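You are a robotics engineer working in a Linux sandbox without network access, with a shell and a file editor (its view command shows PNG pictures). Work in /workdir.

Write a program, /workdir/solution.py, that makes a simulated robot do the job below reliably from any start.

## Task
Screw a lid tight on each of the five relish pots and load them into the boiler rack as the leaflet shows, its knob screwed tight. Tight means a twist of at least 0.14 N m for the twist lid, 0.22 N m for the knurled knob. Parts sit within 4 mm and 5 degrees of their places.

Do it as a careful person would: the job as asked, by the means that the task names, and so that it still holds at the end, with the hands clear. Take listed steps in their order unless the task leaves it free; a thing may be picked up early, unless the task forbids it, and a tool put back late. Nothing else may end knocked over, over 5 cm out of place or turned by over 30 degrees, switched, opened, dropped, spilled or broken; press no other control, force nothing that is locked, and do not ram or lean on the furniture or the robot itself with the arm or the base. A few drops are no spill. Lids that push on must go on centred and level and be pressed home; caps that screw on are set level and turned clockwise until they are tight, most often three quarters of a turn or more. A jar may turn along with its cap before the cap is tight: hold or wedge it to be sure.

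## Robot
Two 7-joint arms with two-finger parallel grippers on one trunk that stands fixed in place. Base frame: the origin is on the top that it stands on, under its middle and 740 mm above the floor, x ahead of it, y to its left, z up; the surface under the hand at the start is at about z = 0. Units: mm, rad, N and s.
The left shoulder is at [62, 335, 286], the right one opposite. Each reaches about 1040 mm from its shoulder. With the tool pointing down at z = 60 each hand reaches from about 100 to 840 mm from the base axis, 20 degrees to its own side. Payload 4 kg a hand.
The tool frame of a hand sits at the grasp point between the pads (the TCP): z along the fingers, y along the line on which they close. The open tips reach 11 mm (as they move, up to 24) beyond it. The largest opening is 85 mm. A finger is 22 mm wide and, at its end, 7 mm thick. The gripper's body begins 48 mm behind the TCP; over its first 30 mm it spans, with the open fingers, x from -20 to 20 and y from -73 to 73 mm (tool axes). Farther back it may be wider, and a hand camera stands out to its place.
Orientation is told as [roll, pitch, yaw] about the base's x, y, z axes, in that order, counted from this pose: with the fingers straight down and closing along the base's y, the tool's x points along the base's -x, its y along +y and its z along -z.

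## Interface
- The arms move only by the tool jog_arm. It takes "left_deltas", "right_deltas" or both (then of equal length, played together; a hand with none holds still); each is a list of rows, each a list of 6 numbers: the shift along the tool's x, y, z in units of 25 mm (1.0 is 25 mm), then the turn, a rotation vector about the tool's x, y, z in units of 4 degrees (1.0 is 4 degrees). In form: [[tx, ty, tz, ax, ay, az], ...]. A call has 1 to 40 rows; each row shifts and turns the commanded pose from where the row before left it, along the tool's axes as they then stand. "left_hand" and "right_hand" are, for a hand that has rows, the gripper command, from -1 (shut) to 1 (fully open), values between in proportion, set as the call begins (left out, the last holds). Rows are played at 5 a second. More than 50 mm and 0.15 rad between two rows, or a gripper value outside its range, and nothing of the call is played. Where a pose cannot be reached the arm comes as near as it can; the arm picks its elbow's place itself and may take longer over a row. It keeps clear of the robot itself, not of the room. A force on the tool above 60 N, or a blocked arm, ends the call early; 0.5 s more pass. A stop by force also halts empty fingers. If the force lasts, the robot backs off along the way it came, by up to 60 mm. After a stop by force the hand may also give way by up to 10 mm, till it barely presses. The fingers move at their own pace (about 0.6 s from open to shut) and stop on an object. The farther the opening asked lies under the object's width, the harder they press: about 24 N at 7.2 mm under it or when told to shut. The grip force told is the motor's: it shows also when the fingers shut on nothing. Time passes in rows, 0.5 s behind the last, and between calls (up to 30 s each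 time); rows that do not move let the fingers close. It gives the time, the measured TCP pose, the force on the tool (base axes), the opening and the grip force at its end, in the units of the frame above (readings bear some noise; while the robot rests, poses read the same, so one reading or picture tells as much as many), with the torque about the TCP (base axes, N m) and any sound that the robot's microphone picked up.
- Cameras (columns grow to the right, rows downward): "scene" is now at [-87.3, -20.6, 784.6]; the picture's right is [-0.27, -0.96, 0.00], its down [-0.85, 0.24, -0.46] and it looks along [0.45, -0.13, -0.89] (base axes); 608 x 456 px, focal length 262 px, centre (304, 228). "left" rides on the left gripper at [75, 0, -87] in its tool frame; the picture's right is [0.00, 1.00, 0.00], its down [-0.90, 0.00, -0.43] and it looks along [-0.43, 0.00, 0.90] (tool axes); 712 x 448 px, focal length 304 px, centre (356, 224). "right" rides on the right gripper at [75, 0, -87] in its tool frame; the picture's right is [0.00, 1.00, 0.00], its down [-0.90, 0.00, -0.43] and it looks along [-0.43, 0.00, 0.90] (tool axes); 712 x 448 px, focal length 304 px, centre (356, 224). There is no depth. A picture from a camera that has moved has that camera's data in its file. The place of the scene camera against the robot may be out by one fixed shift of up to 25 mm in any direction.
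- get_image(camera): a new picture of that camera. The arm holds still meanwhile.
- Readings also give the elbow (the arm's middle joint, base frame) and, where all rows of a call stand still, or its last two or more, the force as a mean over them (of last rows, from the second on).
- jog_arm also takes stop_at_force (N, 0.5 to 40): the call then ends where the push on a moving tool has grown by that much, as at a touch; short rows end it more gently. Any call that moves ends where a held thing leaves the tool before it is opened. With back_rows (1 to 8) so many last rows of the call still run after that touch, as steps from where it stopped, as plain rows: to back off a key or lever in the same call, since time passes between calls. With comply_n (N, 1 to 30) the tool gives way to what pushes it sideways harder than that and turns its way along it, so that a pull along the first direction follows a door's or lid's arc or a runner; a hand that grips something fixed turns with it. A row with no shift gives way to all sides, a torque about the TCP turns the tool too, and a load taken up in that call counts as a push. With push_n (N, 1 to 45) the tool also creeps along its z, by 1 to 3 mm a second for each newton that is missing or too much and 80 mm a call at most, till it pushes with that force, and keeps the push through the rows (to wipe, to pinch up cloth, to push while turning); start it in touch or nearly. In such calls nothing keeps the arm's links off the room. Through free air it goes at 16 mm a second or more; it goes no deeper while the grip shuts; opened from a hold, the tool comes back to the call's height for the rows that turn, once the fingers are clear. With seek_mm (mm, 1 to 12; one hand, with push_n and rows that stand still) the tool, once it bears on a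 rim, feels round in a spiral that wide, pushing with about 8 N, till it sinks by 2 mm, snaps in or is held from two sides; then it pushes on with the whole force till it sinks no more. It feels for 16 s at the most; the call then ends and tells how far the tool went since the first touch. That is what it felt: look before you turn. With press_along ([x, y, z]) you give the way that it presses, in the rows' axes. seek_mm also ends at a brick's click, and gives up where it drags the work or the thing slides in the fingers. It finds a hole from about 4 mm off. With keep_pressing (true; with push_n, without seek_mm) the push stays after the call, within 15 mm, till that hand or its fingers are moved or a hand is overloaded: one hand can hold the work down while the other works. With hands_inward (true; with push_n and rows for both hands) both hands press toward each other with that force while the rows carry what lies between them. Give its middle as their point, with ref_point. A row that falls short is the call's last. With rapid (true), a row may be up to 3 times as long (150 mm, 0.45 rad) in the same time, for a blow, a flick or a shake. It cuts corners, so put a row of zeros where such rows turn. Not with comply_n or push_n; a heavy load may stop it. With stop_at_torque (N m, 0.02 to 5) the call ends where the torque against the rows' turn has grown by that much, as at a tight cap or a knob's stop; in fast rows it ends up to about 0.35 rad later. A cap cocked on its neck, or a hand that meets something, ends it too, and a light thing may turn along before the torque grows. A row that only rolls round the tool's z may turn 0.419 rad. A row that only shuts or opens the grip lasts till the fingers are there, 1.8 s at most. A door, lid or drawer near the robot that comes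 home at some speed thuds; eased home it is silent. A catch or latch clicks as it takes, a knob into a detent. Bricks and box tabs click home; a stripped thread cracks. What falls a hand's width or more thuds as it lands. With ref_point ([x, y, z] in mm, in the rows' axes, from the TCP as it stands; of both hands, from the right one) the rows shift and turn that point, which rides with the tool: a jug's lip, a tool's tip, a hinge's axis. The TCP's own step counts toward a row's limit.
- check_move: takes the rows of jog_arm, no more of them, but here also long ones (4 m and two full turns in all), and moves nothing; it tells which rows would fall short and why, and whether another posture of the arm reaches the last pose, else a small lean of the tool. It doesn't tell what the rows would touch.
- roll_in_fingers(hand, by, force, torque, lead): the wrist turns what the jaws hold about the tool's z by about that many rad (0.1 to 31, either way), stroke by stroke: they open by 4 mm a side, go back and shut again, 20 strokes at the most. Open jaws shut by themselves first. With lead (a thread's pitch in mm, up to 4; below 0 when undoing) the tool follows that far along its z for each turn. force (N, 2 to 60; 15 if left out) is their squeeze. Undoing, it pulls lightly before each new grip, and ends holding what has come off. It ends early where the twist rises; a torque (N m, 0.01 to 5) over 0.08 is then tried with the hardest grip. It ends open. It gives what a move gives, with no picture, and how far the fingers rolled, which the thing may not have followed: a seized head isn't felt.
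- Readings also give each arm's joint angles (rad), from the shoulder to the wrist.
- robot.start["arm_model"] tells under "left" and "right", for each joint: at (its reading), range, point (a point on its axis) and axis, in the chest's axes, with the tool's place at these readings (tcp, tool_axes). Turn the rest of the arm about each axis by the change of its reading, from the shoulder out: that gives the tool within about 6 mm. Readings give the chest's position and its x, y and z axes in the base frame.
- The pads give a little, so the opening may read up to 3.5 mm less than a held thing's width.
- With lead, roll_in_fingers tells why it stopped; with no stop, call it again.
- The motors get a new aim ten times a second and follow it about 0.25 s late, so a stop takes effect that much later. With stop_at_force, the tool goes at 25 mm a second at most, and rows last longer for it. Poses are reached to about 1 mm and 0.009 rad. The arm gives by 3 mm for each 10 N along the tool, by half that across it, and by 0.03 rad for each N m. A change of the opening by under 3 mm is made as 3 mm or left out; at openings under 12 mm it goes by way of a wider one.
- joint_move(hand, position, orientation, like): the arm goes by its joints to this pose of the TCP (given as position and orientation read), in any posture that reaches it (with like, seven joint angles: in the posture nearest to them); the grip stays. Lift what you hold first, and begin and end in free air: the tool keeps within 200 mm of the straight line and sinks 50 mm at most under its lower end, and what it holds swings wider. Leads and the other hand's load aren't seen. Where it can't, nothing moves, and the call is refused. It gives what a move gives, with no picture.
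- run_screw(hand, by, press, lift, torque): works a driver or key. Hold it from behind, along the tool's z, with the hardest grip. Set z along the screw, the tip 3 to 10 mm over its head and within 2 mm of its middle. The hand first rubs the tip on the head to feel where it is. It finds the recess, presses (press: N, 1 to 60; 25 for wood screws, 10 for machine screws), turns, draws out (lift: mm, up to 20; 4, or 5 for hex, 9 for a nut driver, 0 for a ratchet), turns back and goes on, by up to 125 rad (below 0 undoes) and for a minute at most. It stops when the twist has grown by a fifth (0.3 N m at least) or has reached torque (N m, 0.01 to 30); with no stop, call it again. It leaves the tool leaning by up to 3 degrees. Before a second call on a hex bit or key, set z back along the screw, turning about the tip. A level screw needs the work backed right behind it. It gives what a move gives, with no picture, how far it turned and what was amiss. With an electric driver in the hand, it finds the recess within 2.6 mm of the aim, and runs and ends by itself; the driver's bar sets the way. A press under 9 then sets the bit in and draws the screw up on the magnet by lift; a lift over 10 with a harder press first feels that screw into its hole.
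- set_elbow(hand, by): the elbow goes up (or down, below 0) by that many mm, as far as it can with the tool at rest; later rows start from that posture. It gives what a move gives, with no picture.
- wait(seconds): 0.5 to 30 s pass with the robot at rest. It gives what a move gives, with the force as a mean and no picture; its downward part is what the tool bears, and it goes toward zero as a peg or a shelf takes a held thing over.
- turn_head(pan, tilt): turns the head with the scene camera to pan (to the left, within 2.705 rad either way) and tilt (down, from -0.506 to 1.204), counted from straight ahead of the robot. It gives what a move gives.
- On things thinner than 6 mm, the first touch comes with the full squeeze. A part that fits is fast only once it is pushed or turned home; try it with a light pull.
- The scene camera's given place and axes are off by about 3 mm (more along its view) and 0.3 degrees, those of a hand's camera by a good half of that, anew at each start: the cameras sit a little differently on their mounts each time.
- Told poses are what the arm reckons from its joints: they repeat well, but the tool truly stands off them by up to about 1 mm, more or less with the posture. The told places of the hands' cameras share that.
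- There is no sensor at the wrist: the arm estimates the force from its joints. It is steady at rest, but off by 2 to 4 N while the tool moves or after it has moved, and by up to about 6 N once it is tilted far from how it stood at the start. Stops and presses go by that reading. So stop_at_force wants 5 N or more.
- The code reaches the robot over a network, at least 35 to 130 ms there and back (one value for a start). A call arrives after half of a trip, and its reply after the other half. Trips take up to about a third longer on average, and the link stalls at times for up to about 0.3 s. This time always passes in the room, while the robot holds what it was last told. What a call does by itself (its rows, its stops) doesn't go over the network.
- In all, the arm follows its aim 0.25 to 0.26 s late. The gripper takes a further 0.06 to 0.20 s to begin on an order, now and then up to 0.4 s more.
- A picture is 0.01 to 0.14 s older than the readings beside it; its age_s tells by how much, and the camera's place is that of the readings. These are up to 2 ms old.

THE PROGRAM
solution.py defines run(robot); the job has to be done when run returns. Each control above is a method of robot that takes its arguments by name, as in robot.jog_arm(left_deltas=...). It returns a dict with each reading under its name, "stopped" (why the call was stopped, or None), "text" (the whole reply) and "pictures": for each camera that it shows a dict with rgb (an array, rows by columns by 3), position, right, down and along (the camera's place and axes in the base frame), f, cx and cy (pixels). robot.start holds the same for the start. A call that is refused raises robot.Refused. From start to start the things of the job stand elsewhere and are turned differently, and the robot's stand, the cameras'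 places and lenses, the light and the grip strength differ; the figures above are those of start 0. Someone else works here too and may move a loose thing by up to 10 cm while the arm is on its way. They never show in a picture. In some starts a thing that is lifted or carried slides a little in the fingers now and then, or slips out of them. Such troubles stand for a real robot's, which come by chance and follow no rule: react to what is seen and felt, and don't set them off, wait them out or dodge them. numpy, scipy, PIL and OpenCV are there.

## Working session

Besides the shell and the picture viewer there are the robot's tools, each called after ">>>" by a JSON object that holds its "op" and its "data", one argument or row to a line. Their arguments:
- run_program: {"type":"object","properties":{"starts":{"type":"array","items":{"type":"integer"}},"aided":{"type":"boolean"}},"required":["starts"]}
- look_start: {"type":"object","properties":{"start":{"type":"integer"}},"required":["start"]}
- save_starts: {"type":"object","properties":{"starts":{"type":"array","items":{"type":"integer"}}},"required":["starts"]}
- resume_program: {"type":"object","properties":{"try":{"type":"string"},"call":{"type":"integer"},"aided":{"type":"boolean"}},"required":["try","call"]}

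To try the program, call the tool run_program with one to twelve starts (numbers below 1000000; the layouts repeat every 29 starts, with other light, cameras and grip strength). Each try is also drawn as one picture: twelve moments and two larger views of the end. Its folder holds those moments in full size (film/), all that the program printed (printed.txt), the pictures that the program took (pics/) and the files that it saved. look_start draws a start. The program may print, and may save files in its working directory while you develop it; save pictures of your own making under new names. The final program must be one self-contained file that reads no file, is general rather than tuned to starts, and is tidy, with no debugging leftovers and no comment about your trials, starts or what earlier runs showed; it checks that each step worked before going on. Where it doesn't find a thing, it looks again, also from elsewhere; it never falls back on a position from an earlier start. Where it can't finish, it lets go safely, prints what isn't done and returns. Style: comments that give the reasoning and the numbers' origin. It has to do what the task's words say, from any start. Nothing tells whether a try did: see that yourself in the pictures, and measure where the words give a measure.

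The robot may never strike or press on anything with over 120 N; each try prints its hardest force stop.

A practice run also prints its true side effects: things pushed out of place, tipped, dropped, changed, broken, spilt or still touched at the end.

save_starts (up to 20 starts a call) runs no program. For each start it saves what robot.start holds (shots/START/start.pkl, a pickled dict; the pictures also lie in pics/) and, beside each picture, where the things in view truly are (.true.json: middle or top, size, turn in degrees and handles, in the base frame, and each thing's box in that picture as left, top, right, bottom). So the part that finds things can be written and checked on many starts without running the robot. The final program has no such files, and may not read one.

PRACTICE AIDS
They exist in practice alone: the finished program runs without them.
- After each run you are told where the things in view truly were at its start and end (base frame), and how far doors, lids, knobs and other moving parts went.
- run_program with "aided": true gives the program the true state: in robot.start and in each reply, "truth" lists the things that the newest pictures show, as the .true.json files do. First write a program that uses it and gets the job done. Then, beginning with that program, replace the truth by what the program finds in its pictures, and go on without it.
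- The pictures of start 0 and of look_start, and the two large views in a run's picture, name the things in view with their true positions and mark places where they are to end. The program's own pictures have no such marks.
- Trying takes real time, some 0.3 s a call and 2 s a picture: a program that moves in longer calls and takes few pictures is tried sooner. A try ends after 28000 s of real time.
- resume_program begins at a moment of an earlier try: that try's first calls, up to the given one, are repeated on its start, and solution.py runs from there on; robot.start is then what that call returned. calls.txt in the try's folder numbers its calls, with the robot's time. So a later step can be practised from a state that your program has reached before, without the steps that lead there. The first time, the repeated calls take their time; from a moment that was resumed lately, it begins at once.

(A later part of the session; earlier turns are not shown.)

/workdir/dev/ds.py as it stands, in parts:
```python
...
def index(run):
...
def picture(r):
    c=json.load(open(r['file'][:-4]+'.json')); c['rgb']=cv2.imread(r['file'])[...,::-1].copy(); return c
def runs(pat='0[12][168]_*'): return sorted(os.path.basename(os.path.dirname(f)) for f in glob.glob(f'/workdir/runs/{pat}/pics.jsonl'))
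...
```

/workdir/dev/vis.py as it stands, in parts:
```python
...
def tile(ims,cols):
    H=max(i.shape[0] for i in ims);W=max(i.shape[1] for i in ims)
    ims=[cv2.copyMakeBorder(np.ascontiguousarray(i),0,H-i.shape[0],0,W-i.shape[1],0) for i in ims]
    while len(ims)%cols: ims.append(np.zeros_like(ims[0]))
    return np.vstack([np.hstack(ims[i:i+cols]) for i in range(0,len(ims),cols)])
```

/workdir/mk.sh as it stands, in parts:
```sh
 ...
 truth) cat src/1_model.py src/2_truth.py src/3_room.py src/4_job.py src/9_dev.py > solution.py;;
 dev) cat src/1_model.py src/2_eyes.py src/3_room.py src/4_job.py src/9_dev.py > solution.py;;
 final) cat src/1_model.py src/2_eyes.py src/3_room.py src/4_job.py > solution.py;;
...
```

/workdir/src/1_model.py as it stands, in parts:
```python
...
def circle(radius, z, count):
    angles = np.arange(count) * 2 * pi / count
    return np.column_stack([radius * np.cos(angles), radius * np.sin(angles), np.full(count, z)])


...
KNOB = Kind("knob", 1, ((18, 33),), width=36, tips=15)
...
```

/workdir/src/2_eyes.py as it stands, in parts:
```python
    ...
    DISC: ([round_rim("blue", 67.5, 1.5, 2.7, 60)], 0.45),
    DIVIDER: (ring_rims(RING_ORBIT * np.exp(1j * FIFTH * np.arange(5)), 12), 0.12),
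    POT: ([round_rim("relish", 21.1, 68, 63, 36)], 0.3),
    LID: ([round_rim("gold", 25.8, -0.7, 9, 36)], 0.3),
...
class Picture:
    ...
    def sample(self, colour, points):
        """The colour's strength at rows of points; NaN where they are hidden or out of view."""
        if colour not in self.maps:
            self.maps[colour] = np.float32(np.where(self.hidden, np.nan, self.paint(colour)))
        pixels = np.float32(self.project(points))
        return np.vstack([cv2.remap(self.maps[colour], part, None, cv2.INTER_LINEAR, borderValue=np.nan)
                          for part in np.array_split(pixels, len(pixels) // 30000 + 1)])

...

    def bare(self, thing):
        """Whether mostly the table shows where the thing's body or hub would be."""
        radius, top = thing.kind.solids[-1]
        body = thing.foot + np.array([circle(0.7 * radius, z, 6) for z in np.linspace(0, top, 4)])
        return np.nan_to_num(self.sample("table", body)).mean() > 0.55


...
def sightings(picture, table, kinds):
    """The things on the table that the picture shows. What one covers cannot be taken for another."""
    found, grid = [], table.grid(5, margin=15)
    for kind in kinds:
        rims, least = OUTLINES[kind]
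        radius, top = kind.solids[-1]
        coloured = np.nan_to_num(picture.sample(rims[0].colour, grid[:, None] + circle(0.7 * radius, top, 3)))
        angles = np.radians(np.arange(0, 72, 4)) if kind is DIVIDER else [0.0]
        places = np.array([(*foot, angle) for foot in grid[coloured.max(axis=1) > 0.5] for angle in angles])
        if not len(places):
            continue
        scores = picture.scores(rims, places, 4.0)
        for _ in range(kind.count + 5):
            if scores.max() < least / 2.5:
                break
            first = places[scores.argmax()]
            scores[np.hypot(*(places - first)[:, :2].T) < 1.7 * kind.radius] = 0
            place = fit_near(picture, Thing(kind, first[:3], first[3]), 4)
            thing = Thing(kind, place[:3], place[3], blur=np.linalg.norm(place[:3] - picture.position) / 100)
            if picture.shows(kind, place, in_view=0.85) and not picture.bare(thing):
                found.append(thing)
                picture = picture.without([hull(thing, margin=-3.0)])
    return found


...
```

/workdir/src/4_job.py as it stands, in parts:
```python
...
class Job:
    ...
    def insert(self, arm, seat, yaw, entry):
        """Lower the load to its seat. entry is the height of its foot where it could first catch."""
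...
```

```bash
cd /workdir && sed -n 330,650p src/4_job.py
```

```text
    def look_at_rack(self, arm):
        if not self.eyes.measure_rack(self.eyes.from_hand(arm), self.rack, self.divider):
            raise Trouble("could not measure the rack")

    def set_divider(self):
        def serves(arm, lean):
            yaws = arm.azimuth(self.rack.foot) + np.array([-FIFTH, 0, FIFTH]) / 2
            return self.reaches(arm, DIVIDER, self.rack.foot + UP * PLATE_TOP, yaws, lean)

        def aim():
            yaw = arm.yaws(self.rack.foot, self.rack.angle + RING_TO_HOLES - arm.load.angle, FIFTH)[0]
            return self.rack.foot + UP * PLATE_TOP, yaw

        arm = self.fetch(DIVIDER, serves)
        self.bring(arm, aim, 190)
        self.insert(arm, *aim(), entry=STUD_TOP - 10)
        self.divider = self.leave(arm, SPARE)

    def turn_divider(self):
        """The round hub may have turned in the fingers: check the rings' angle, and put it right."""
        arm = self.working
        for _ in range(4):
            self.look_at_rack(arm)
            miss = wrap(self.rack.angle + RING_TO_HOLES - self.divider.angle, FIFTH)
            if abs(miss) < radians(1.5):
                return
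            pose = holding(DIVIDER, self.divider.foot, arm.pose.yaw, arm.pose.lean)
            arm.opening = DIVIDER.width + SPARE
            arm.go(pose.level(arm.at[2]), pose.raised(STUD_TOP - DIVIDER.tips), within=0.8)
            arm.feel(pose, 3.5)
            arm.grip(0)
            arm.go(holding(DIVIDER, self.divider.foot + UP, pose.yaw + miss, pose.lean))
            arm.grip(DIVIDER.width + SPARE)
            arm.go(arm.pose.level(185))
        raise Trouble("the divider's rings do not stand as the leaflet shows")

    def set_pot(self):
        def rings(arm, lean):
            """The empty rings that the hand can serve, each with a yaw."""
            yaws = {ring: self.across_spoke(arm, ring, lean) for ring in range(POT.count) if ring not in self.pots}
            return {ring: yaw for ring, yaw in yaws.items() if yaw is not None}

        def aim():
            return self.divider.ring(ring), yaw + wrap(self.divider.angle + ring * FIFTH - yaw, pi)

        arm = self.fetch(POT, lambda arm, lean: abs(lean) < radians(25) and rings(arm, lean))
        ring, yaw = self.rarest(rings(arm, arm.load.lean), rings(self.other(arm), 0.0))
        self.bring(arm, aim, 190)
        self.insert(arm, *aim(), entry=PLATE_TOP + 29)
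        pot = self.leave(arm, 7)
        if not self.eyes.measure_pot(self.eyes.from_hand(arm), pot):
            self.room.loaded.remove(pot)
            raise Trouble("the pot does not stand in its ring")
        self.pots[ring] = pot

    @staticmethod
    def rarest(mine, others):
        """Of the rings that this arm can serve, those that the other one cannot go first."""
        if not mine:
            raise Trouble("no ring is in reach")
        return min(mine.items(), key=lambda item: item[0] in others)

    def set_lid(self):
        def rings(arm):
            """The open pots that the hand can serve, each with the first and last yaw of a stroke.

            The thread is half a turn long: the stroke takes nearly all of that if there is room.
            It ends with the fingers along or across the spoke, where they can open between the lids.
            """
            found = {}
            for ring, stroke in product(set(self.pots) - set(self.lids), np.radians([170, 125, 80])):
                foot, spoke = self.pots[ring].foot + UP * (LID_HOME - PLATE_TOP), self.divider.angle + ring * FIFTH
                for middle in arm.yaws(foot, spoke + stroke / 2, pi / 2, radians(135) - stroke / 2):
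                    yaws = np.linspace(middle + stroke / 2, middle - stroke / 2, 8)
                    if ring not in found and self.reaches(arm, LID, foot, yaws):
                        found[ring] = yaws[0], yaws[-1]
            return found

        def aim():
            return self.pots[ring].foot * [1, 1, 0] + UP * LID_STARTS, first

        arm = self.fetch(LID, lambda arm, lean: not lean and rings(arm))
        ring, (first, last) = self.rarest(rings(arm), rings(self.other(arm)))
        picture = self.bring(arm, aim, 205)
        self.eyes.measure_pot(picture, self.pots[ring])
        self.insert(arm, *aim(), entry=PLATE_TOP + POT.height)
        arm.press(6)
        arm.spin(first - last, radians(8), push_n=6)
        arm.play([[0, 0, -0.07, 0, 0, 0]])
        self.lids[ring] = self.leave(arm, 7)

    def across_spoke(self, arm, ring, lean=0.0):
        """A yaw in which the hand can hold a pot in this ring, or None.

        Only fingers that close across the ring's spoke fit between the post and the other pots.
        """
        foot = self.divider.ring(ring)
        yaws = arm.yaws(foot, self.divider.angle + ring * FIFTH, pi)
        return next((yaw for yaw in yaws if self.reaches(arm, POT, foot, [yaw], lean)), None)

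    def meetings(self, arm):
        """Where this hand can hold out a closed pot: its first pose there, and the other hand's.

        The other hand points straight away from its shoulder, which keeps its wrist untwisted.
        """
        helper = self.other(arm)
        for distance, inward in product((665, 710, 755), (62, 70, 54, 46, 38, 30)):
            yaw = -helper.side * radians(inward)
            foot = (helper.shoulder + distance * heading(yaw)) * [1, 1, 0] + UP * 160
            hold = Pose(foot + UP * 22, yaw, radians(85)).back(6)
            stroke = [holding(CLOSED_POT, foot, yaw + side * LID_STROKE / 2, 0.0) for side in (1, -1)]
            if (all(abs(pose.yaw - arm.azimuth(foot)) < radians(130) for pose in stroke)
                    and self.room.gap(arm, stroke, WIDE_OPEN) > 10):
                yield stroke[0], hold

    def lift_out(self, ring):
        """Take the newly closed pot by its lid and lift it clear of the rack; returns the hand."""
        pot, lid = self.pots[ring], self.lids[ring]
        for arm in (self.working, self.other(self.working)):
            yaw = self.across_spoke(arm, ring)
            if yaw is not None and any(self.meetings(arm)):
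                break
        else:
            raise Trouble("no hand can take the closed pot")
        arm.opening = CLOSED_POT.width + 8
        self.travel(arm, holding(CLOSED_POT, pot.foot, yaw, 0.0).level(190))
        closed = Thing(CLOSED_POT, pot.foot)
        if not self.eyes.measure_pot(self.eyes.from_hand(arm), closed):
            raise Trouble("the closed pot is not in its ring")
        pose = holding(CLOSED_POT, closed.foot, yaw, 0.0)
        arm.go(pose.level(arm.at[2]), pose.raised(24), within=0.8)
        if arm.feel(pose, 3.5) and arm.feel(pose):
            raise Trouble("the fingers do not pass beside the lid")
        arm.grip(0)
        if abs(arm.width - CLOSED_POT.width) > 3.5:
            raise Trouble("the fingers have missed the lid")
        arm.load = Load(closed, arm.axes.T @ (closed.foot - arm.at) * [1, 0, 1], 0.0, 0.0)
        self.room.loaded = [thing for thing in self.room.loaded if thing not in (pot, lid)]
        arm.go(pose.raised(40), step=8)
        arm.go(pose.level(215))
        return arm

    def tighten_lid(self):
        """Hold the pot with the other hand, and twist the newest lid until that hand feels it is tight.

        In its ring a pot spins at about 0.1 N m, and no second hand has room there, so it is lifted out.
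        """
        arm = self.working if self.working.load else self.lift_out(list(self.lids)[-1])
        helper = self.other(arm)
        first, hold = next(self.meetings(arm))
        foot = first.at - UP * (CLOSED_POT.tips + tip_reach(CLOSED_POT.width))
        self.travel(arm, first)
        self.check_hold(arm)
        arm.go(arm.pose_for(foot, first.yaw), within=0.8)
        self.room.rest(arm, arm.pose, CLOSED_POT.width, arm.load)
        try:
            helper.opening = WIDE_OPEN
            self.take_way(helper, hold.back(85))
            helper.go(hold, step=12, within=1.0)
            tight = self.twist_lid(arm, helper)
        finally:
            helper.grip(WIDE_OPEN)
            helper.go(helper.pose.back(85))
            self.park(helper)
            self.room.rest(arm, self.parking[arm], WIDE_OPEN)
        if not tight:
            raise Trouble("the lid does not get tight")

    @staticmethod
    def twist_lid(arm, helper):
        """Hold the pot and turn the lid in small steps; True once it is tight.

        0.14 N m are asked for. The resting helper's reading of the twist may be off by 0.25, so
        it has to show 0.65 before the 24 degrees that are left of the thread, or 0.38 after them.
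        """
        slack = helper.twist
        helper.grip(0)
        if abs(helper.width - POT.width) > 3.5:
            return False
        for stroke in range(4):
            if stroke:
                arm.grip(CLOSED_POT.width + 8)
                arm.spin(-LID_STROKE, radians(20))
                arm.grip(0)
            twists = []
            for before, turned in pairwise((0, 12, 15, 18, 21, 24, 27, 30, 36, 42, 48, 54, 60)):
                arm.spin(radians(turned - before), radians(3))
                twists.append(slack - helper.twist)
                if twists[-1] > (0.65 if turned < 24 else 0.38):
                    return True
            # A weak grip slips on the lid before that.
            if np.median(twists[-6:]) > 0.2:
                return True
        return False

    def put_back(self):
        def aim():
            return self.divider.ring(ring), yaw + wrap(self.divider.angle + ring * FIFTH - yaw, pi)

        arm, ring = self.working, list(self.lids)[-1]
        yaw = self.across_spoke(arm, ring)
        self.bring(arm, aim, 215)
        self.insert(arm, *aim(), entry=PLATE_TOP + 29)
        self.pots[ring] = self.leave(arm, 8)
        if not self.eyes.measure_pot(self.eyes.from_hand(arm), self.pots[ring]):
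            raise Trouble("the closed pot does not stand in its ring")

    def set_disc(self):
        def serves(arm, lean):
            return self.reaches(arm, DISC, self.rack.foot + UP * POST_TOP, [arm.azimuth(self.rack.foot)], lean)

        def aim():
            return self.rack.foot + UP * POST_TOP, arm.azimuth(self.rack.foot)

        arm = self.fetch(DISC, serves)
        # The disc hides what is under it, so the look is taken from beside the stud.
        self.bring(arm, aim, 175, back=-115 if arm.load.lean > 0.3 else 95)
        self.insert(arm, *aim(), entry=STUD_TOP)
        self.disc = self.leave(arm, SPARE)
        self.disc.foot = aim()[0]
        if not self.eyes.confirm(self.eyes.from_hand(arm), self.disc):
            self.room.loaded.remove(self.disc)
            raise Trouble("the disc does not lie on the lids")

    def set_knob(self):
        def serves(arm, lean):
            yaws = arm.azimuth(self.rack.foot) + np.linspace(-KNOB_STROKE, KNOB_STROKE, 7) / 2
            return not lean and self.reaches(arm, KNOB, self.rack.foot + UP * KNOB_HOME, yaws)

        def aim():
            return self.rack.foot + UP * KNOB_STARTS, arm.azimuth(self.rack.foot) + KNOB_STROKE / 2

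        arm = self.fetch(KNOB, serves)
        self.bring(arm, aim, 195)
        self.insert(arm, *aim(), entry=STUD_TOP)
        arm.press(5)
        arm.spin(KNOB_STROKE, radians(8), push_n=5)
        # If the thread has taken, the rack's 21 N hold the hand back from a pull of 7 mm.
        seated = arm.pose
        arm.feel(seated.raised(7))
        if arm.at[2] > seated.at[2] + 5:
            raise Trouble("the knob's thread has not taken")
        arm.go(seated)
        self.knob = self.let_go(arm, 12)
        self.room.loaded.append(self.knob)

    def tighten_knob(self):
        """Stroke by stroke until the twist rises. Past that point it grows by 0.05 N m a degree.

        The torque's reading jumps while the arm moves, so a stop proves nothing. The drop of the
        reading as the resting hand lets go does; 0.22 N m are asked for.
        """
        arm, knob = self.working, self.knob
        for _ in range(18):
            flats = (arm.azimuth(knob.foot) + KNOB_STROKE / 2 + 0.1 - arm.pose.yaw) // (pi / 4)
            start = holding(KNOB, knob.foot, arm.pose.yaw + flats * pi / 4, 0.0)
            if flats:
                arm.spin(arm.pose.yaw - start.yaw, radians(20))
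            arm.lift_elbow()
            arm.go(start)
            arm.grip(0)
            stroke = start.yaw - arm.azimuth(knob.foot) + KNOB_STROKE / 2
            if arm.spin(stroke, radians(10), stop_at_torque=0.3):
                arm.spin(radians(5), radians(1.5))
            held = arm.twist
            arm.grip(KNOB.width + 12)
            if held - arm.twist > 0.35:
                return arm.go(arm.pose.level(200))
            knob.foot = knob.foot - UP * KNOB_PITCH * (start.yaw - arm.pose.yaw) / (2 * pi)
        raise Trouble("the knob does not get tight")

    # ------------------------------------------------------------------ when a step fails

    def recover(self):
        """Empty the hands safely and raise them; a thing that fell is looked for anew."""
        for arm in self.arms:
            if arm.load and arm.width < arm.load.thing.kind.width - 8:
                arm.load = None
            if arm.at[2] < 185:
                arm.go(arm.pose.level(185))
            if arm.load and arm.load.thing.kind is CLOSED_POT:
                continue
            if arm.load:
                place = self.resting_place(arm.load.thing, arm, arm.load.lean, self.arms)
                if not place:
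                    raise Trouble(f"no free place for the {arm.load.thing.kind.name}")
                self.put_down(arm, *place)
            elif arm in self.parking and arm.at[2] < 390:
                arm.grip(WIDE_OPEN)
                self.eyes.update(self.eyes.from_hand(arm))

    def attempt(self, name, step):
        for _ in range(5):
            try:
                step()
                return True
            except Trouble as trouble:
                print(f"{name}: {trouble}")
            try:
                self.recover()
            except Trouble as trouble:
                print(f"{name}: {trouble}")
        return False

    def finish(self):
        for arm in self.parking:
            try:
                self.park(arm)
            except Trouble as trouble:
                print(f"drawing back: {trouble}")


def run(robot):
    job = Job(robot)
    steps = job.steps()
    while steps and job.attempt(*steps[0]):
        steps.pop(0)
    job.finish()
    print("Not done: " + ", ".join(name for name, _ in steps) if steps else "The rack is loaded.")
```

```bash
cd /workdir && cat dev/ds.py dev/ev.py dev/det.py dev/det2.py dev/det3.py; cat dev/vis.py; ls; ls dev
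```

```text
"""dataset of logged pictures with truth"""
import json,glob,os,cv2,numpy as np,pickle
def index(run):
    recs=[json.loads(l) for l in open(f'/workdir/runs/{run}/pics.jsonl')]
    files=sorted(f for f in glob.glob(f'/workdir/runs/{run}/pics/*.png') if not os.path.basename(f).startswith('000_'))
    meta={f:json.load(open(f[:-4]+'.json')) for f in files}
    out=[]
    for r in recs:
        m=[f for f in files if f.endswith(r['cam']+'.png') and np.allclose(meta[f]['position'],r['position'],atol=0.06)]
        if m: r['file']=m[0]; files.remove(m[0]); r['run']=run; out.append(r)
    return out
def picture(r):
    c=json.load(open(r['file'][:-4]+'.json')); c['rgb']=cv2.imread(r['file'])[...,::-1].copy(); return c
def runs(pat='0[12][168]_*'): return sorted(os.path.basename(os.path.dirname(f)) for f in glob.glob(f'/workdir/runs/{pat}/pics.jsonl'))
_c={}
def allrecs(pat='0[12][1238]_*'):
    return [r for run in runs(pat) for r in index(run)]
if __name__=='__main__':
    from collections import Counter
    R=allrecs(); print(len(R),runs('0[12][18]_*')); print(Counter(r['who'].split('/')[-1] for r in R)); print(json.dumps({k:v for k,v in R[20].items() if k not in('truth','things')})); print(R[20]['truth'][0]); print(open(R[20]['file'][:-4]+'.json').read())
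"""common for evaluation: replays logged pictures through Eyes"""
import sys,types,re,time,warnings; sys.path.insert(0,'/workdir/dev')
from ds import *; import vis
S=types.ModuleType('S'); sys.modules['S']=S
exec(''.join(open('/workdir/src/'+f).read() for f in ['1_model.py','2_eyes.py','3_room.py']),S.__dict__)
from S import *
from scipy.spatial.transform import Rotation
NAMES={'boiler rack':RACK,'ring divider':DIVIDER,'relish pot':POT,'twist lid':LID,'clamp disc':DISC,'knurled knob':KNOB}
BYNAME={k.name:k for k in (*KINDS,CLOSED_POT)}
def true_things(truth):
    out=[]
    for t in truth:
        if t['name'] in NAMES:
            k=NAMES[t['name']]; foot=np.array([*t['centre'][:2],t['foot_top_z'][0]],float); a=radians(t['yaw'])
            if k is DIVIDER: a-=pi/2; foot-=6.3*heading(a)
            out.append(Thing(k,foot,a)); out[-1].tilt=t['tilt']
    return out
def axes_of(r): return Rotation.from_euler('xyz',r['read']['orientation']).as_matrix()@np.diag([-1.,1,-1])
class Replay:
    def __init__(s,run):
        s.R=index(run); s.readings={}
        for h,sd in(('left',1),('right',-1)):
            az=-sd*radians(10); s.readings.update({h+'_position':[60+380*cos(az),330*sd+380*sin(az),400],h+'_orientation':[0,0,wrap(az+pi)],h+'_grip_width':85,h+'_joint angles':[0]*7})
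        s.arms=[Arm(s,'left'),Arm(s,'right')]; s.room=Room(s.arms); s.eyes=Eyes(s,s.room)
    def call(s,name,**k):
        if name=='get_image': c=picture(s.r); s.rgb=c['rgb']; return dict(pictures={k['camera']:c})
    def pic(s,r):
        s.r=r
        if r['cam']=='scene': p=s.eyes.from_head(0)
        else:
            for k,v in r['read'].items(): s.readings[r['cam']+'_'+k]=v
            s.arm=arm=s.arms[r['cam']=='right']; arm.aim_at,arm.aim_axes=arm.at,arm.axes
            for a in s.arms: a.load=None
            if r['load']: l=r['load']; arm.load=Load(Thing(BYNAME[l['kind']],np.zeros(3)),np.array(l['offset']),l['lean'],l['angle'])
            p=s.eyes.from_hand(arm)
        p.rgb=s.rgb; return p
    def survey(s):
        P=[s.pic(r) for r in s.R[:7]]; s.eyes.map_room(P[:3],P[3:]); return P
    def calib(s):
        for arm in s.arms:
            rs=[r for r in s.R if r['cam']==arm.name and r['who'].endswith('true_up')][-2:]
            for r in s.R:
                if r['cam']==arm.name and r['who'].endswith('begin'): s.pic(r)
            if len(rs)==2:
                t=[t for t in true_things(rs[0]['truth']) if t.kind is RACK][0]; s.eyes.calibrate(arm,[s.pic(r) for r in rs],t)
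    def all_truth(s,n=12):
        th={}
        for r in s.R[:n]:
            for t in true_things(r['truth']): th[t.kind.name,tuple(t.foot.round())]=t
        return list(th.values())
    def true_leaflet(s):
        leaf=[t for r in s.R[:7] for t in r['truth'] if t['name']=='leaflet' and np.hypot(*t['centre'][:2])<750 and t['centre'][0]>300][0]
        a=radians(leaf['yaw'])+pi/2; return Leaflet(np.array([*leaf['centre'][:2],0])-96*heading(a),a)
import sys; sys.path.insert(0,'dev')
from ev import *
import pickle
warnings.simplefilter('ignore')
out=[]; part=int(sys.argv[1]); rng=np.random.default_rng(0)
for run in runs('0[12][1238]_*')[part::2]:
    X=Replay(run); X.calib(); X.room.leaflet=X.true_leaflet()
    P=[X.pic(r) for r in X.R[:7]]; X.room.table=X.eyes.find_table(P); X.eyes.shifts['scene']=X.eyes.head_shift(P[:3],P[3:])
    for r in X.R:
        w=r['who'].split('/')[-1]
        if w not in('begin','from_head','true_up','search','pick') or (w=='pick' and (r['read']['grip_width']<80 or rng.random()<.4)): continue
        p=X.pic(r); tt=true_things(r['truth']); loaded=[t for t in tt if t.foot[2]>2]
        p=p.without(map(hull,loaded)); t0=time.time(); F=sightings(p,X.room.table,[k for k in FOUND_IN_ORDER if k is not RACK or not loaded]); dt=time.time()-t0
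        def rec(t,tp,err=0):
            rad,top=t.kind.solids[0]
            out.append(dict(kind=t.kind.name,w=w,tp=tp,err=err,q=p.contrast(OUTLINES[t.kind][0],np.array([[*t.foot,t.angle]]),1.5)[0],f=t.foot,file=r['file'],dist=np.linalg.norm(t.foot-p.position),px=p.project(t.foot+UP*t.kind.height/2),dt=dt,
              ar=np.nanmean(p.sample('table',(t.foot+circle(rad+9,top,24))[None])),bare=p.bare(t)))
        for o in F:
            e=min([apart(o.foot,t.foot) for t in tt if t.kind is o.kind]+[999]); rec(o,e<15,e)
        for t in tt:
            if t.foot[2]<2 and not(t.kind is RACK and loaded) and not any(o.kind is t.kind and apart(o.foot,t.foot)<15 for o in F): rec(t,None)
pickle.dump(out,open(f'/tmp/det{part}.pkl','wb'))
import pickle,numpy as np,cv2,warnings; warnings.simplefilter('ignore')
O=sum((pickle.load(open(f'/tmp/det{i}.pkl','rb')) for i in(0,1)),[]); np.set_printoptions(precision=2,suppress=True)
print('dt',np.percentile([o['dt'] for o in O],[50,100]))
for k in ['rack','divider','pot','lid','disc','knob']:
    K=[o for o in O if o['kind']==k]; tp=[o for o in K if o['tp']]; fp=[o for o in K if o['tp']==False]; ms=[o for o in K if o['tp'] is None]
    print(k,'tp',len(tp),'fp',len(fp),'miss(vis)',sum(np.isfinite(o['q']).mean()>.9 for o in ms),'miss&bare',sum(o['bare'] for o in ms))
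    print('   q',np.percentile([np.nanmean(o['q']) for o in tp],[0,2,10,50]),'around',np.percentile([o['ar'] for o in tp],[0,2,10,50]),'err/dist*100',np.percentile([o['err']/o['dist']*100 for o in tp],[50,90,99,100]))
    if fp: print('   FP q,around',np.array([(np.nanmean(o['q']),o['ar']) for o in fp[:14]]).tolist().__repr__()[:0],*['%.2f/%.2f'%(np.nanmean(o['q']),o['ar']) for o in sorted(fp,key=lambda o:-o['ar'])[:14]])
import pickle,numpy as np,cv2,warnings,sys,random; warnings.simplefilter('ignore')
sys.path.insert(0,'dev'); import vis
O=sum((pickle.load(open(f'/tmp/det{i}.pkl','rb')) for i in(0,1)),[])
for o in O: o['vis']=np.isfinite(o['q']).mean(); o['m']=np.nanmean(o['q'])
rows=[]; random.seed(0)
for cond in sys.argv[1:]:
    sel=[o for o in O if o['vis']>.55 and eval(cond,dict(o))]; print(cond,len(sel)); random.shuffle(sel); ims=[]
    for o in sel[:12]:
        im=cv2.imread(o['file']); h=max(18,{'divider':130,'rack':130,'disc':100}.get(o['kind'],65)*290/o['dist']); sc=75/h; u,v=o['px']
        im=cv2.warpAffine(im,np.array([[sc,0,75-sc*u],[0,sc,75-sc*v]]),(150,150),flags=cv2.INTER_CUBIC); cv2.putText(im,'%.2f %d'%(o['m'],o['dist']),(2,12),0,.45,(0,255,0)); cv2.circle(im,(75,75),1,(0,255,0),-1); ims.append(im)
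    rows+=ims+[np.zeros((150,150,3),'u1')]*(12-len(ims))
cv2.imwrite('v/a.png',vis.tile(rows,12))
import cv2,numpy as np,json
def load(f):
    c=json.load(open(f[:-4]+'.json'))
    c={k:(np.array(v,float) if isinstance(v,list) else v) for k,v in c.items()}
    c['rgb']=cv2.imread(f)[...,::-1].copy()
    return c
def proj(c,P):
    d=np.asarray(P,float)-c['position']
    z=d@c['along']
    return np.stack([c['cx']+c['f']*(d@c['right'])/z,c['cy']+c['f']*(d@c['down'])/z],-1)
def ray(c,uv):
    uv=np.asarray(uv,float)
    return c['along']+((uv[...,0:1]-c['cx'])*c['right']+(uv[...,1:2]-c['cy'])*c['down'])/c['f']
def onz(c,uv,z):
    r=ray(c,uv); return c['position']+r*((z-c['position'][2])/r[...,2:3])
def circ(x,y,z,r,n=90):
    a=np.linspace(0,2*np.pi,n); return np.stack([x+r*np.cos(a),y+r*np.sin(a),np.full(n,z)],1)
def crop(c,P,half,sc,circs=(),gamma=1):
    u,v=proj(c,P); u0,v0=int(u-half),int(v-half)
    M=np.array([[sc,0,-sc*u0+(sc-1)/2],[0,sc,-sc*v0+(sc-1)/2]],float)
    im=cv2.warpAffine(c['rgb'][...,::-1].copy(),M,(int(2*half*sc),int(2*half*sc)),flags=cv2.INTER_CUBIC)
    im=(255*(im/255.)**gamma).astype(np.uint8)
    for cc in circs:
        q=(proj(c,circ(*cc,n=40))-0.5-[u0,v0])*sc+(sc-1)/2
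        for p in q: cv2.circle(im,(int(round(p[0])),int(round(p[1]))),1,(0,255,0),-1)
    return im[::-1,::-1]
def vplane(c,x,y,w,z0,z1,sc=5,gamma=1):
    "rectify onto the vertical plane through (x,y) facing the camera"
    n=np.array([x,y])-c['position'][:2]; n/=np.linalg.norm(n); t=np.array([n[1],-n[0]])
    s,z=np.meshgrid(np.arange(-w,w,1/sc),np.arange(z1,z0,-1/sc))
    P=np.stack([x+s*t[0],y+s*t[1],z],-1); uv=(proj(c,P)-0.5).astype(np.float32)
    im=cv2.remap(c['rgb'][...,::-1].copy(),uv[...,0],uv[...,1],cv2.INTER_CUBIC)
    im=(255*(im/255.)**gamma).astype(np.uint8)
    for zz in range(int(z0),int(z1),10):
        yy=int((z1-zz)*sc); cv2.line(im,(0,yy),(12,yy),(0,0,255)); cv2.putText(im,str(zz),(14,yy+4),0,0.4,(0,0,255))
        for ss in range(-int(w)//10*10,int(w),10): cv2.circle(im,(int((ss+w)*sc),yy),1,(0,255,0),-1)
    return im
def hplane(c,x,y,z,w,sc=5,gamma=1,grid=True):
    a,b=np.meshgrid(np.arange(-w,w,1/sc),np.arange(-w,w,1/sc))
    P=np.stack([x-b,y-a,np.full(a.shape,z)],-1); uv=(proj(c,P)-0.5).astype(np.float32)
    im=cv2.remap(c['rgb'][...,::-1].copy(),uv[...,0],uv[...,1],cv2.INTER_CUBIC)
    im=(255*(im/255.)**gamma).astype(np.uint8)
    if grid:
      for i in range(-int(w)//10*10,int(w),10):
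        for j in range(-int(w)//10*10,int(w),10): cv2.circle(im,(int((i+w)*sc),int((j+w)*sc)),1,(0,255,0),-1)
    return im
def tile(ims,cols):
    H=max(i.shape[0] for i in ims);W=max(i.shape[1] for i in ims)
    ims=[cv2.copyMakeBorder(np.ascontiguousarray(i),0,H-i.shape[0],0,W-i.shape[1],0) for i in ims]
    while len(ims)%cols: ims.append(np.zeros_like(ims[0]))
    return np.vstack([np.hstack(ims[i:i+cols]) for i in range(0,len(ims),cols)])
dev
lay.py
mk.sh
pics
runs
shots
solution.py
src
start0
v
b1.py
base0.py
col.py
dbg.py
det.py
det2.py
det3.py
ds.py
ev.py
fing.py
fm.py
ikfit.py
kin0.py
lg.py
lidrel.py
mock.py
ov.py
pm.sh
res_truth.py
sheet.py
sur.py
sur2.py
tab.py
tables.json
top.py
tune.py
vis.py
z.py
```

```bash
cd /workdir && python - <<'E'
import re
s=open('src/2_eyes.py').read()
s=s.replace("12), 0.12),","12), 0.08),").replace("68, 63, 36)], 0.3)","68, 63, 36)], 0.42)")
s=s.replace('''    def bare(self, thing):
''','''    def stands_free(self, thing):
        """Whether the table shows round it. That tells the knob from black parts of the robot."""
        radius, top = thing.kind.solids[0]
        around = self.sample("table", thing.foot + circle(radius + 9, top, 24)[None])
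        return np.nan_to_num(around, nan=0.5).mean() > (0.62 if thing.kind is KNOB else 0.2)

    def bare(self, thing):
''')
s=s.replace('''    found, grid = [], table.grid(5, margin=15)
''','''    found, grid = [], table.grid(5, margin=15)
    grid = grid[np.linalg.norm(grid - picture.position, axis=1) < 1200]   # beyond, the knob is under 9 pixels wide
''')
s=s.replace("in_view=0.85) and not picture.bare(thing):","in_view=0.85) and picture.stands_free(thing) and not picture.bare(thing):")
open('src/2_eyes.py','w').write(s)
E
(timeout 560 python dev/det.py 0 & timeout 560 python dev/det.py 1; wait); python dev/det2.py
```

```text
dt [0.26 1.29]
rack tp 251 fp 0 miss(vis) 0 miss&bare 0
   q [0.58 0.64 0.7  0.81] around [0.93 0.98 1.   1.  ] err/dist*100 [0.37 0.69 0.93 1.13]
divider tp 98 fp 0 miss(vis) 31 miss&bare 0
   q [0.08 0.1  0.12 0.25] around [0.5  0.55 0.81 0.98] err/dist*100 [0.28 0.61 0.88 0.88]
pot tp 776 fp 5 miss(vis) 33 miss&bare 0
   q [0.43 0.47 0.52 0.68] around [0.3  0.49 0.63 0.76] err/dist*100 [0.3  0.61 0.91 1.21]
   FP q,around  0.43/0.77 0.44/0.77 0.44/0.76 0.48/0.75 0.45/0.75
lid tp 1036 fp 0 miss(vis) 9 miss&bare 0
   q [0.3  0.45 0.62 0.8 ] around [0.45 0.75 0.83 1.  ] err/dist*100 [0.34 0.67 1.14 1.87]
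disc tp 123 fp 0 miss(vis) 15 miss&bare 0
   q [0.48 0.51 0.58 0.77] around [0.75 0.83 0.98 1.  ] err/dist*100 [0.32 0.62 1.02 1.35]
knob tp 206 fp 1 miss(vis) 5 miss&bare 0
   q [0.48 0.58 0.64 0.74] around [0.63 0.72 0.83 0.88] err/dist*100 [0.43 0.72 1.09 1.39]
   FP q,around  0.49/0.69
```

```bash
cd /workdir && cat > dev/st.py <<'E'
import sys; sys.path.insert(0,'dev')
from ev import *
run=sys.argv[1]; R=index(run); ims=[]
for pat in sys.argv[2:]:
    st,w=pat.split(':')
    r=[r for r in R if st in r['step'] and w in r['who']][-1]
    im=cv2.imread(r['file']); cv2.putText(im,pat,(5,20),0,.7,(0,255,0),2); ims.append(cv2.resize(im,None,fx=.9,fy=.9,interpolation=cv2.INTER_AREA))
cv2.imwrite('v/a.png',vis.tile(ims,3))
E
ls runs | tr '\n' ' '; python - <<'E'
import sys; sys.path.insert(0,'dev')
from ds import *
r=runs('021_*')[0]; print(r)
for x in index(r): print(x['n'],x['step'],x['who'][-30:],x['cam'][0],end=' | ')
E
```

```text
002_start1 004_start0 005_start0 006_start27 007_start27 008_start27 009_start27 010_start27 011_start0 011_start1 011_start10 011_start11 011_start2 011_start3 011_start4 011_start5 011_start6 011_start7 011_start8 011_start9 012_start27 013_start27 014_start27 015_start27 016_start27 017_start15 018_start10 018_start11 018_start15 018_start27 019_start15 020_start11 021_start0 021_start16 021_start2 021_start20 021_start23 021_start27 021_start5 021_start8 022_start30 022_start32 022_start33 022_start35 022_start36 022_start38 022_start41 022_start42 022_start43 022_start46 022_start47 022_start48 023_start50 023_start51 023_start53 023_start54 023_start55 023_start57 021_start0
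6 finding the parts begin/from_head s | 8 finding the parts begin/from_head s | 10 finding the parts begin/from_head s | 11 finding the parts begin l | 13 finding the parts begin l | 15 finding the parts begin r | 17 finding the parts begin r | 23 finding the parts begin/true_up l | 26 finding the parts begin/true_up l | 31 finding the parts begin/true_up r | 34 finding the parts begin/true_up r | 37 setting the divider set_divider/fetch/pick r | 39 setting the divider set_divider/fetch/pick r | 45 setting the divider set_divider/bring/check_hold r | 50 turning the divider turn_divider/look_at_rack r | 53 setting pot 1 set_pot/fetch/pick r | 55 setting pot 1 set_pot/fetch/pick r | 61 setting pot 1 set_pot/bring/check_hold r | 66 setting pot 1 set_pot r | 69 setting pot 2 set_pot/fetch/pick r | 71 setting pot 2 set_pot/fetch/pick r | 77 setting pot 2 set_pot/bring/check_hold r | 83 setting pot 2 set_pot r | 86 setting pot 3 set_pot/fetch/pick r | 89 setting pot 3 set_pot/fetch/pick r | 95 setting pot 3 set_pot/bring/check_hold r | 101 setting pot 3 set_pot r | 106 setting pot 4 set_pot/fetch/pick l | 111 setting pot 4 set_pot/fetch/pick l | 117 setting pot 4 set_pot/bring/check_hold l | 125 setting pot 4 set_pot l | 130 setting pot 5 set_pot/fetch/pick r | 132 setting pot 5 set_pot/fetch/pick r | 138 setting pot 5 set_pot/bring/check_hold r | 145 setting pot 5 set_pot r | 150 setting lid 1 set_lid/fetch/pick l | 155 setting lid 1 set_lid/fetch/pick l | 161 setting lid 1 set_lid/bring/check_hold l | 172 tightening lid 1 tighten_lid/lift_out l | 180 tightening lid 1 tighten_lid/check_hold l | 199 putting back pot 1 put_back/bring/check_hold l | 204 putting back pot 1 put_back l | 209 setting lid 2 set_lid/fetch/pick r | 211 setting lid 2 set_lid/fetch/pick r | 217 setting lid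 2 set_lid/bring/check_hold r | 227 tightening lid 2 tighten_lid/lift_out r | 235 tightening lid 2 tighten_lid/check_hold r | 250 putting back pot 2 put_back/bring/check_hold r | 255 putting back pot 2 put_back r | 259 setting lid 3 set_lid/fetch/pick r | 262 setting lid 3 set_lid/fetch/pick r | 275 setting lid 3 set_lid/fetch/pick l | 280 setting lid 3 set_lid/fetch/pick l | 286 setting lid 3 set_lid/bring/check_hold l | 297 tightening lid 3 tighten_lid/lift_out l | 305 tightening lid 3 tighten_lid/check_hold l | 333 putting back pot 3 put_back/bring/check_hold l | 339 putting back pot 3 put_back l | 344 setting lid 4 set_lid/fetch/pick r | 346 setting lid 4 set_lid/fetch/pick r | 359 setting lid 4 set_lid/fetch/pick l | 363 setting lid 4 set_lid/fetch/pick l | 369 setting lid 4 set_lid/bring/check_hold l | 379 tightening lid 4 tighten_lid/lift_out l | 387 tightening lid 4 tighten_lid/check_hold l | 408 putting back pot 4 put_back/bring/check_hold l | 413 putting back pot 4 put_back l | 418 setting lid 5 set_lid/fetch/pick r | 420 setting lid 5 set_lid/fetch/pick r | 433 setting lid 5 set_lid/fetch/pick l | 438 setting lid 5 set_lid/fetch/pick l | 444 setting lid 5 set_lid/bring/check_hold l | 454 tightening lid 5 tighten_lid/lift_out l | 462 tightening lid 5 tighten_lid/check_hold l | 480 putting back pot 5 put_back/bring/check_hold l | 488 putting back pot 5 put_back l | 491 setting the disc set_disc/fetch/pick l | 493 setting the disc set_disc/fetch/pick l | 499 setting the disc set_disc/bring/check_hold l | 506 setting the disc set_disc l | 511 setting the knob set_knob/fetch/pick r | 513 setting the knob set_knob/fetch/pick r | 519 setting the knob set_knob/bring/check_hold r | 
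```

```bash
cd /workdir && python dev/st.py 021_start0 "divider:check_hold" "turning:look" "pot 1:set_pot/bring" "pot 5:set_pot/bring" "lid 1:set_lid/bring" "lid 5:set_lid/bring" "lid 5:lift_out" "lid 5:tighten_lid/check" "back pot 5:check_hold" "disc:check_hold" "disc:set_disc" "knob:check_hold"
```

```text
(no output)
```

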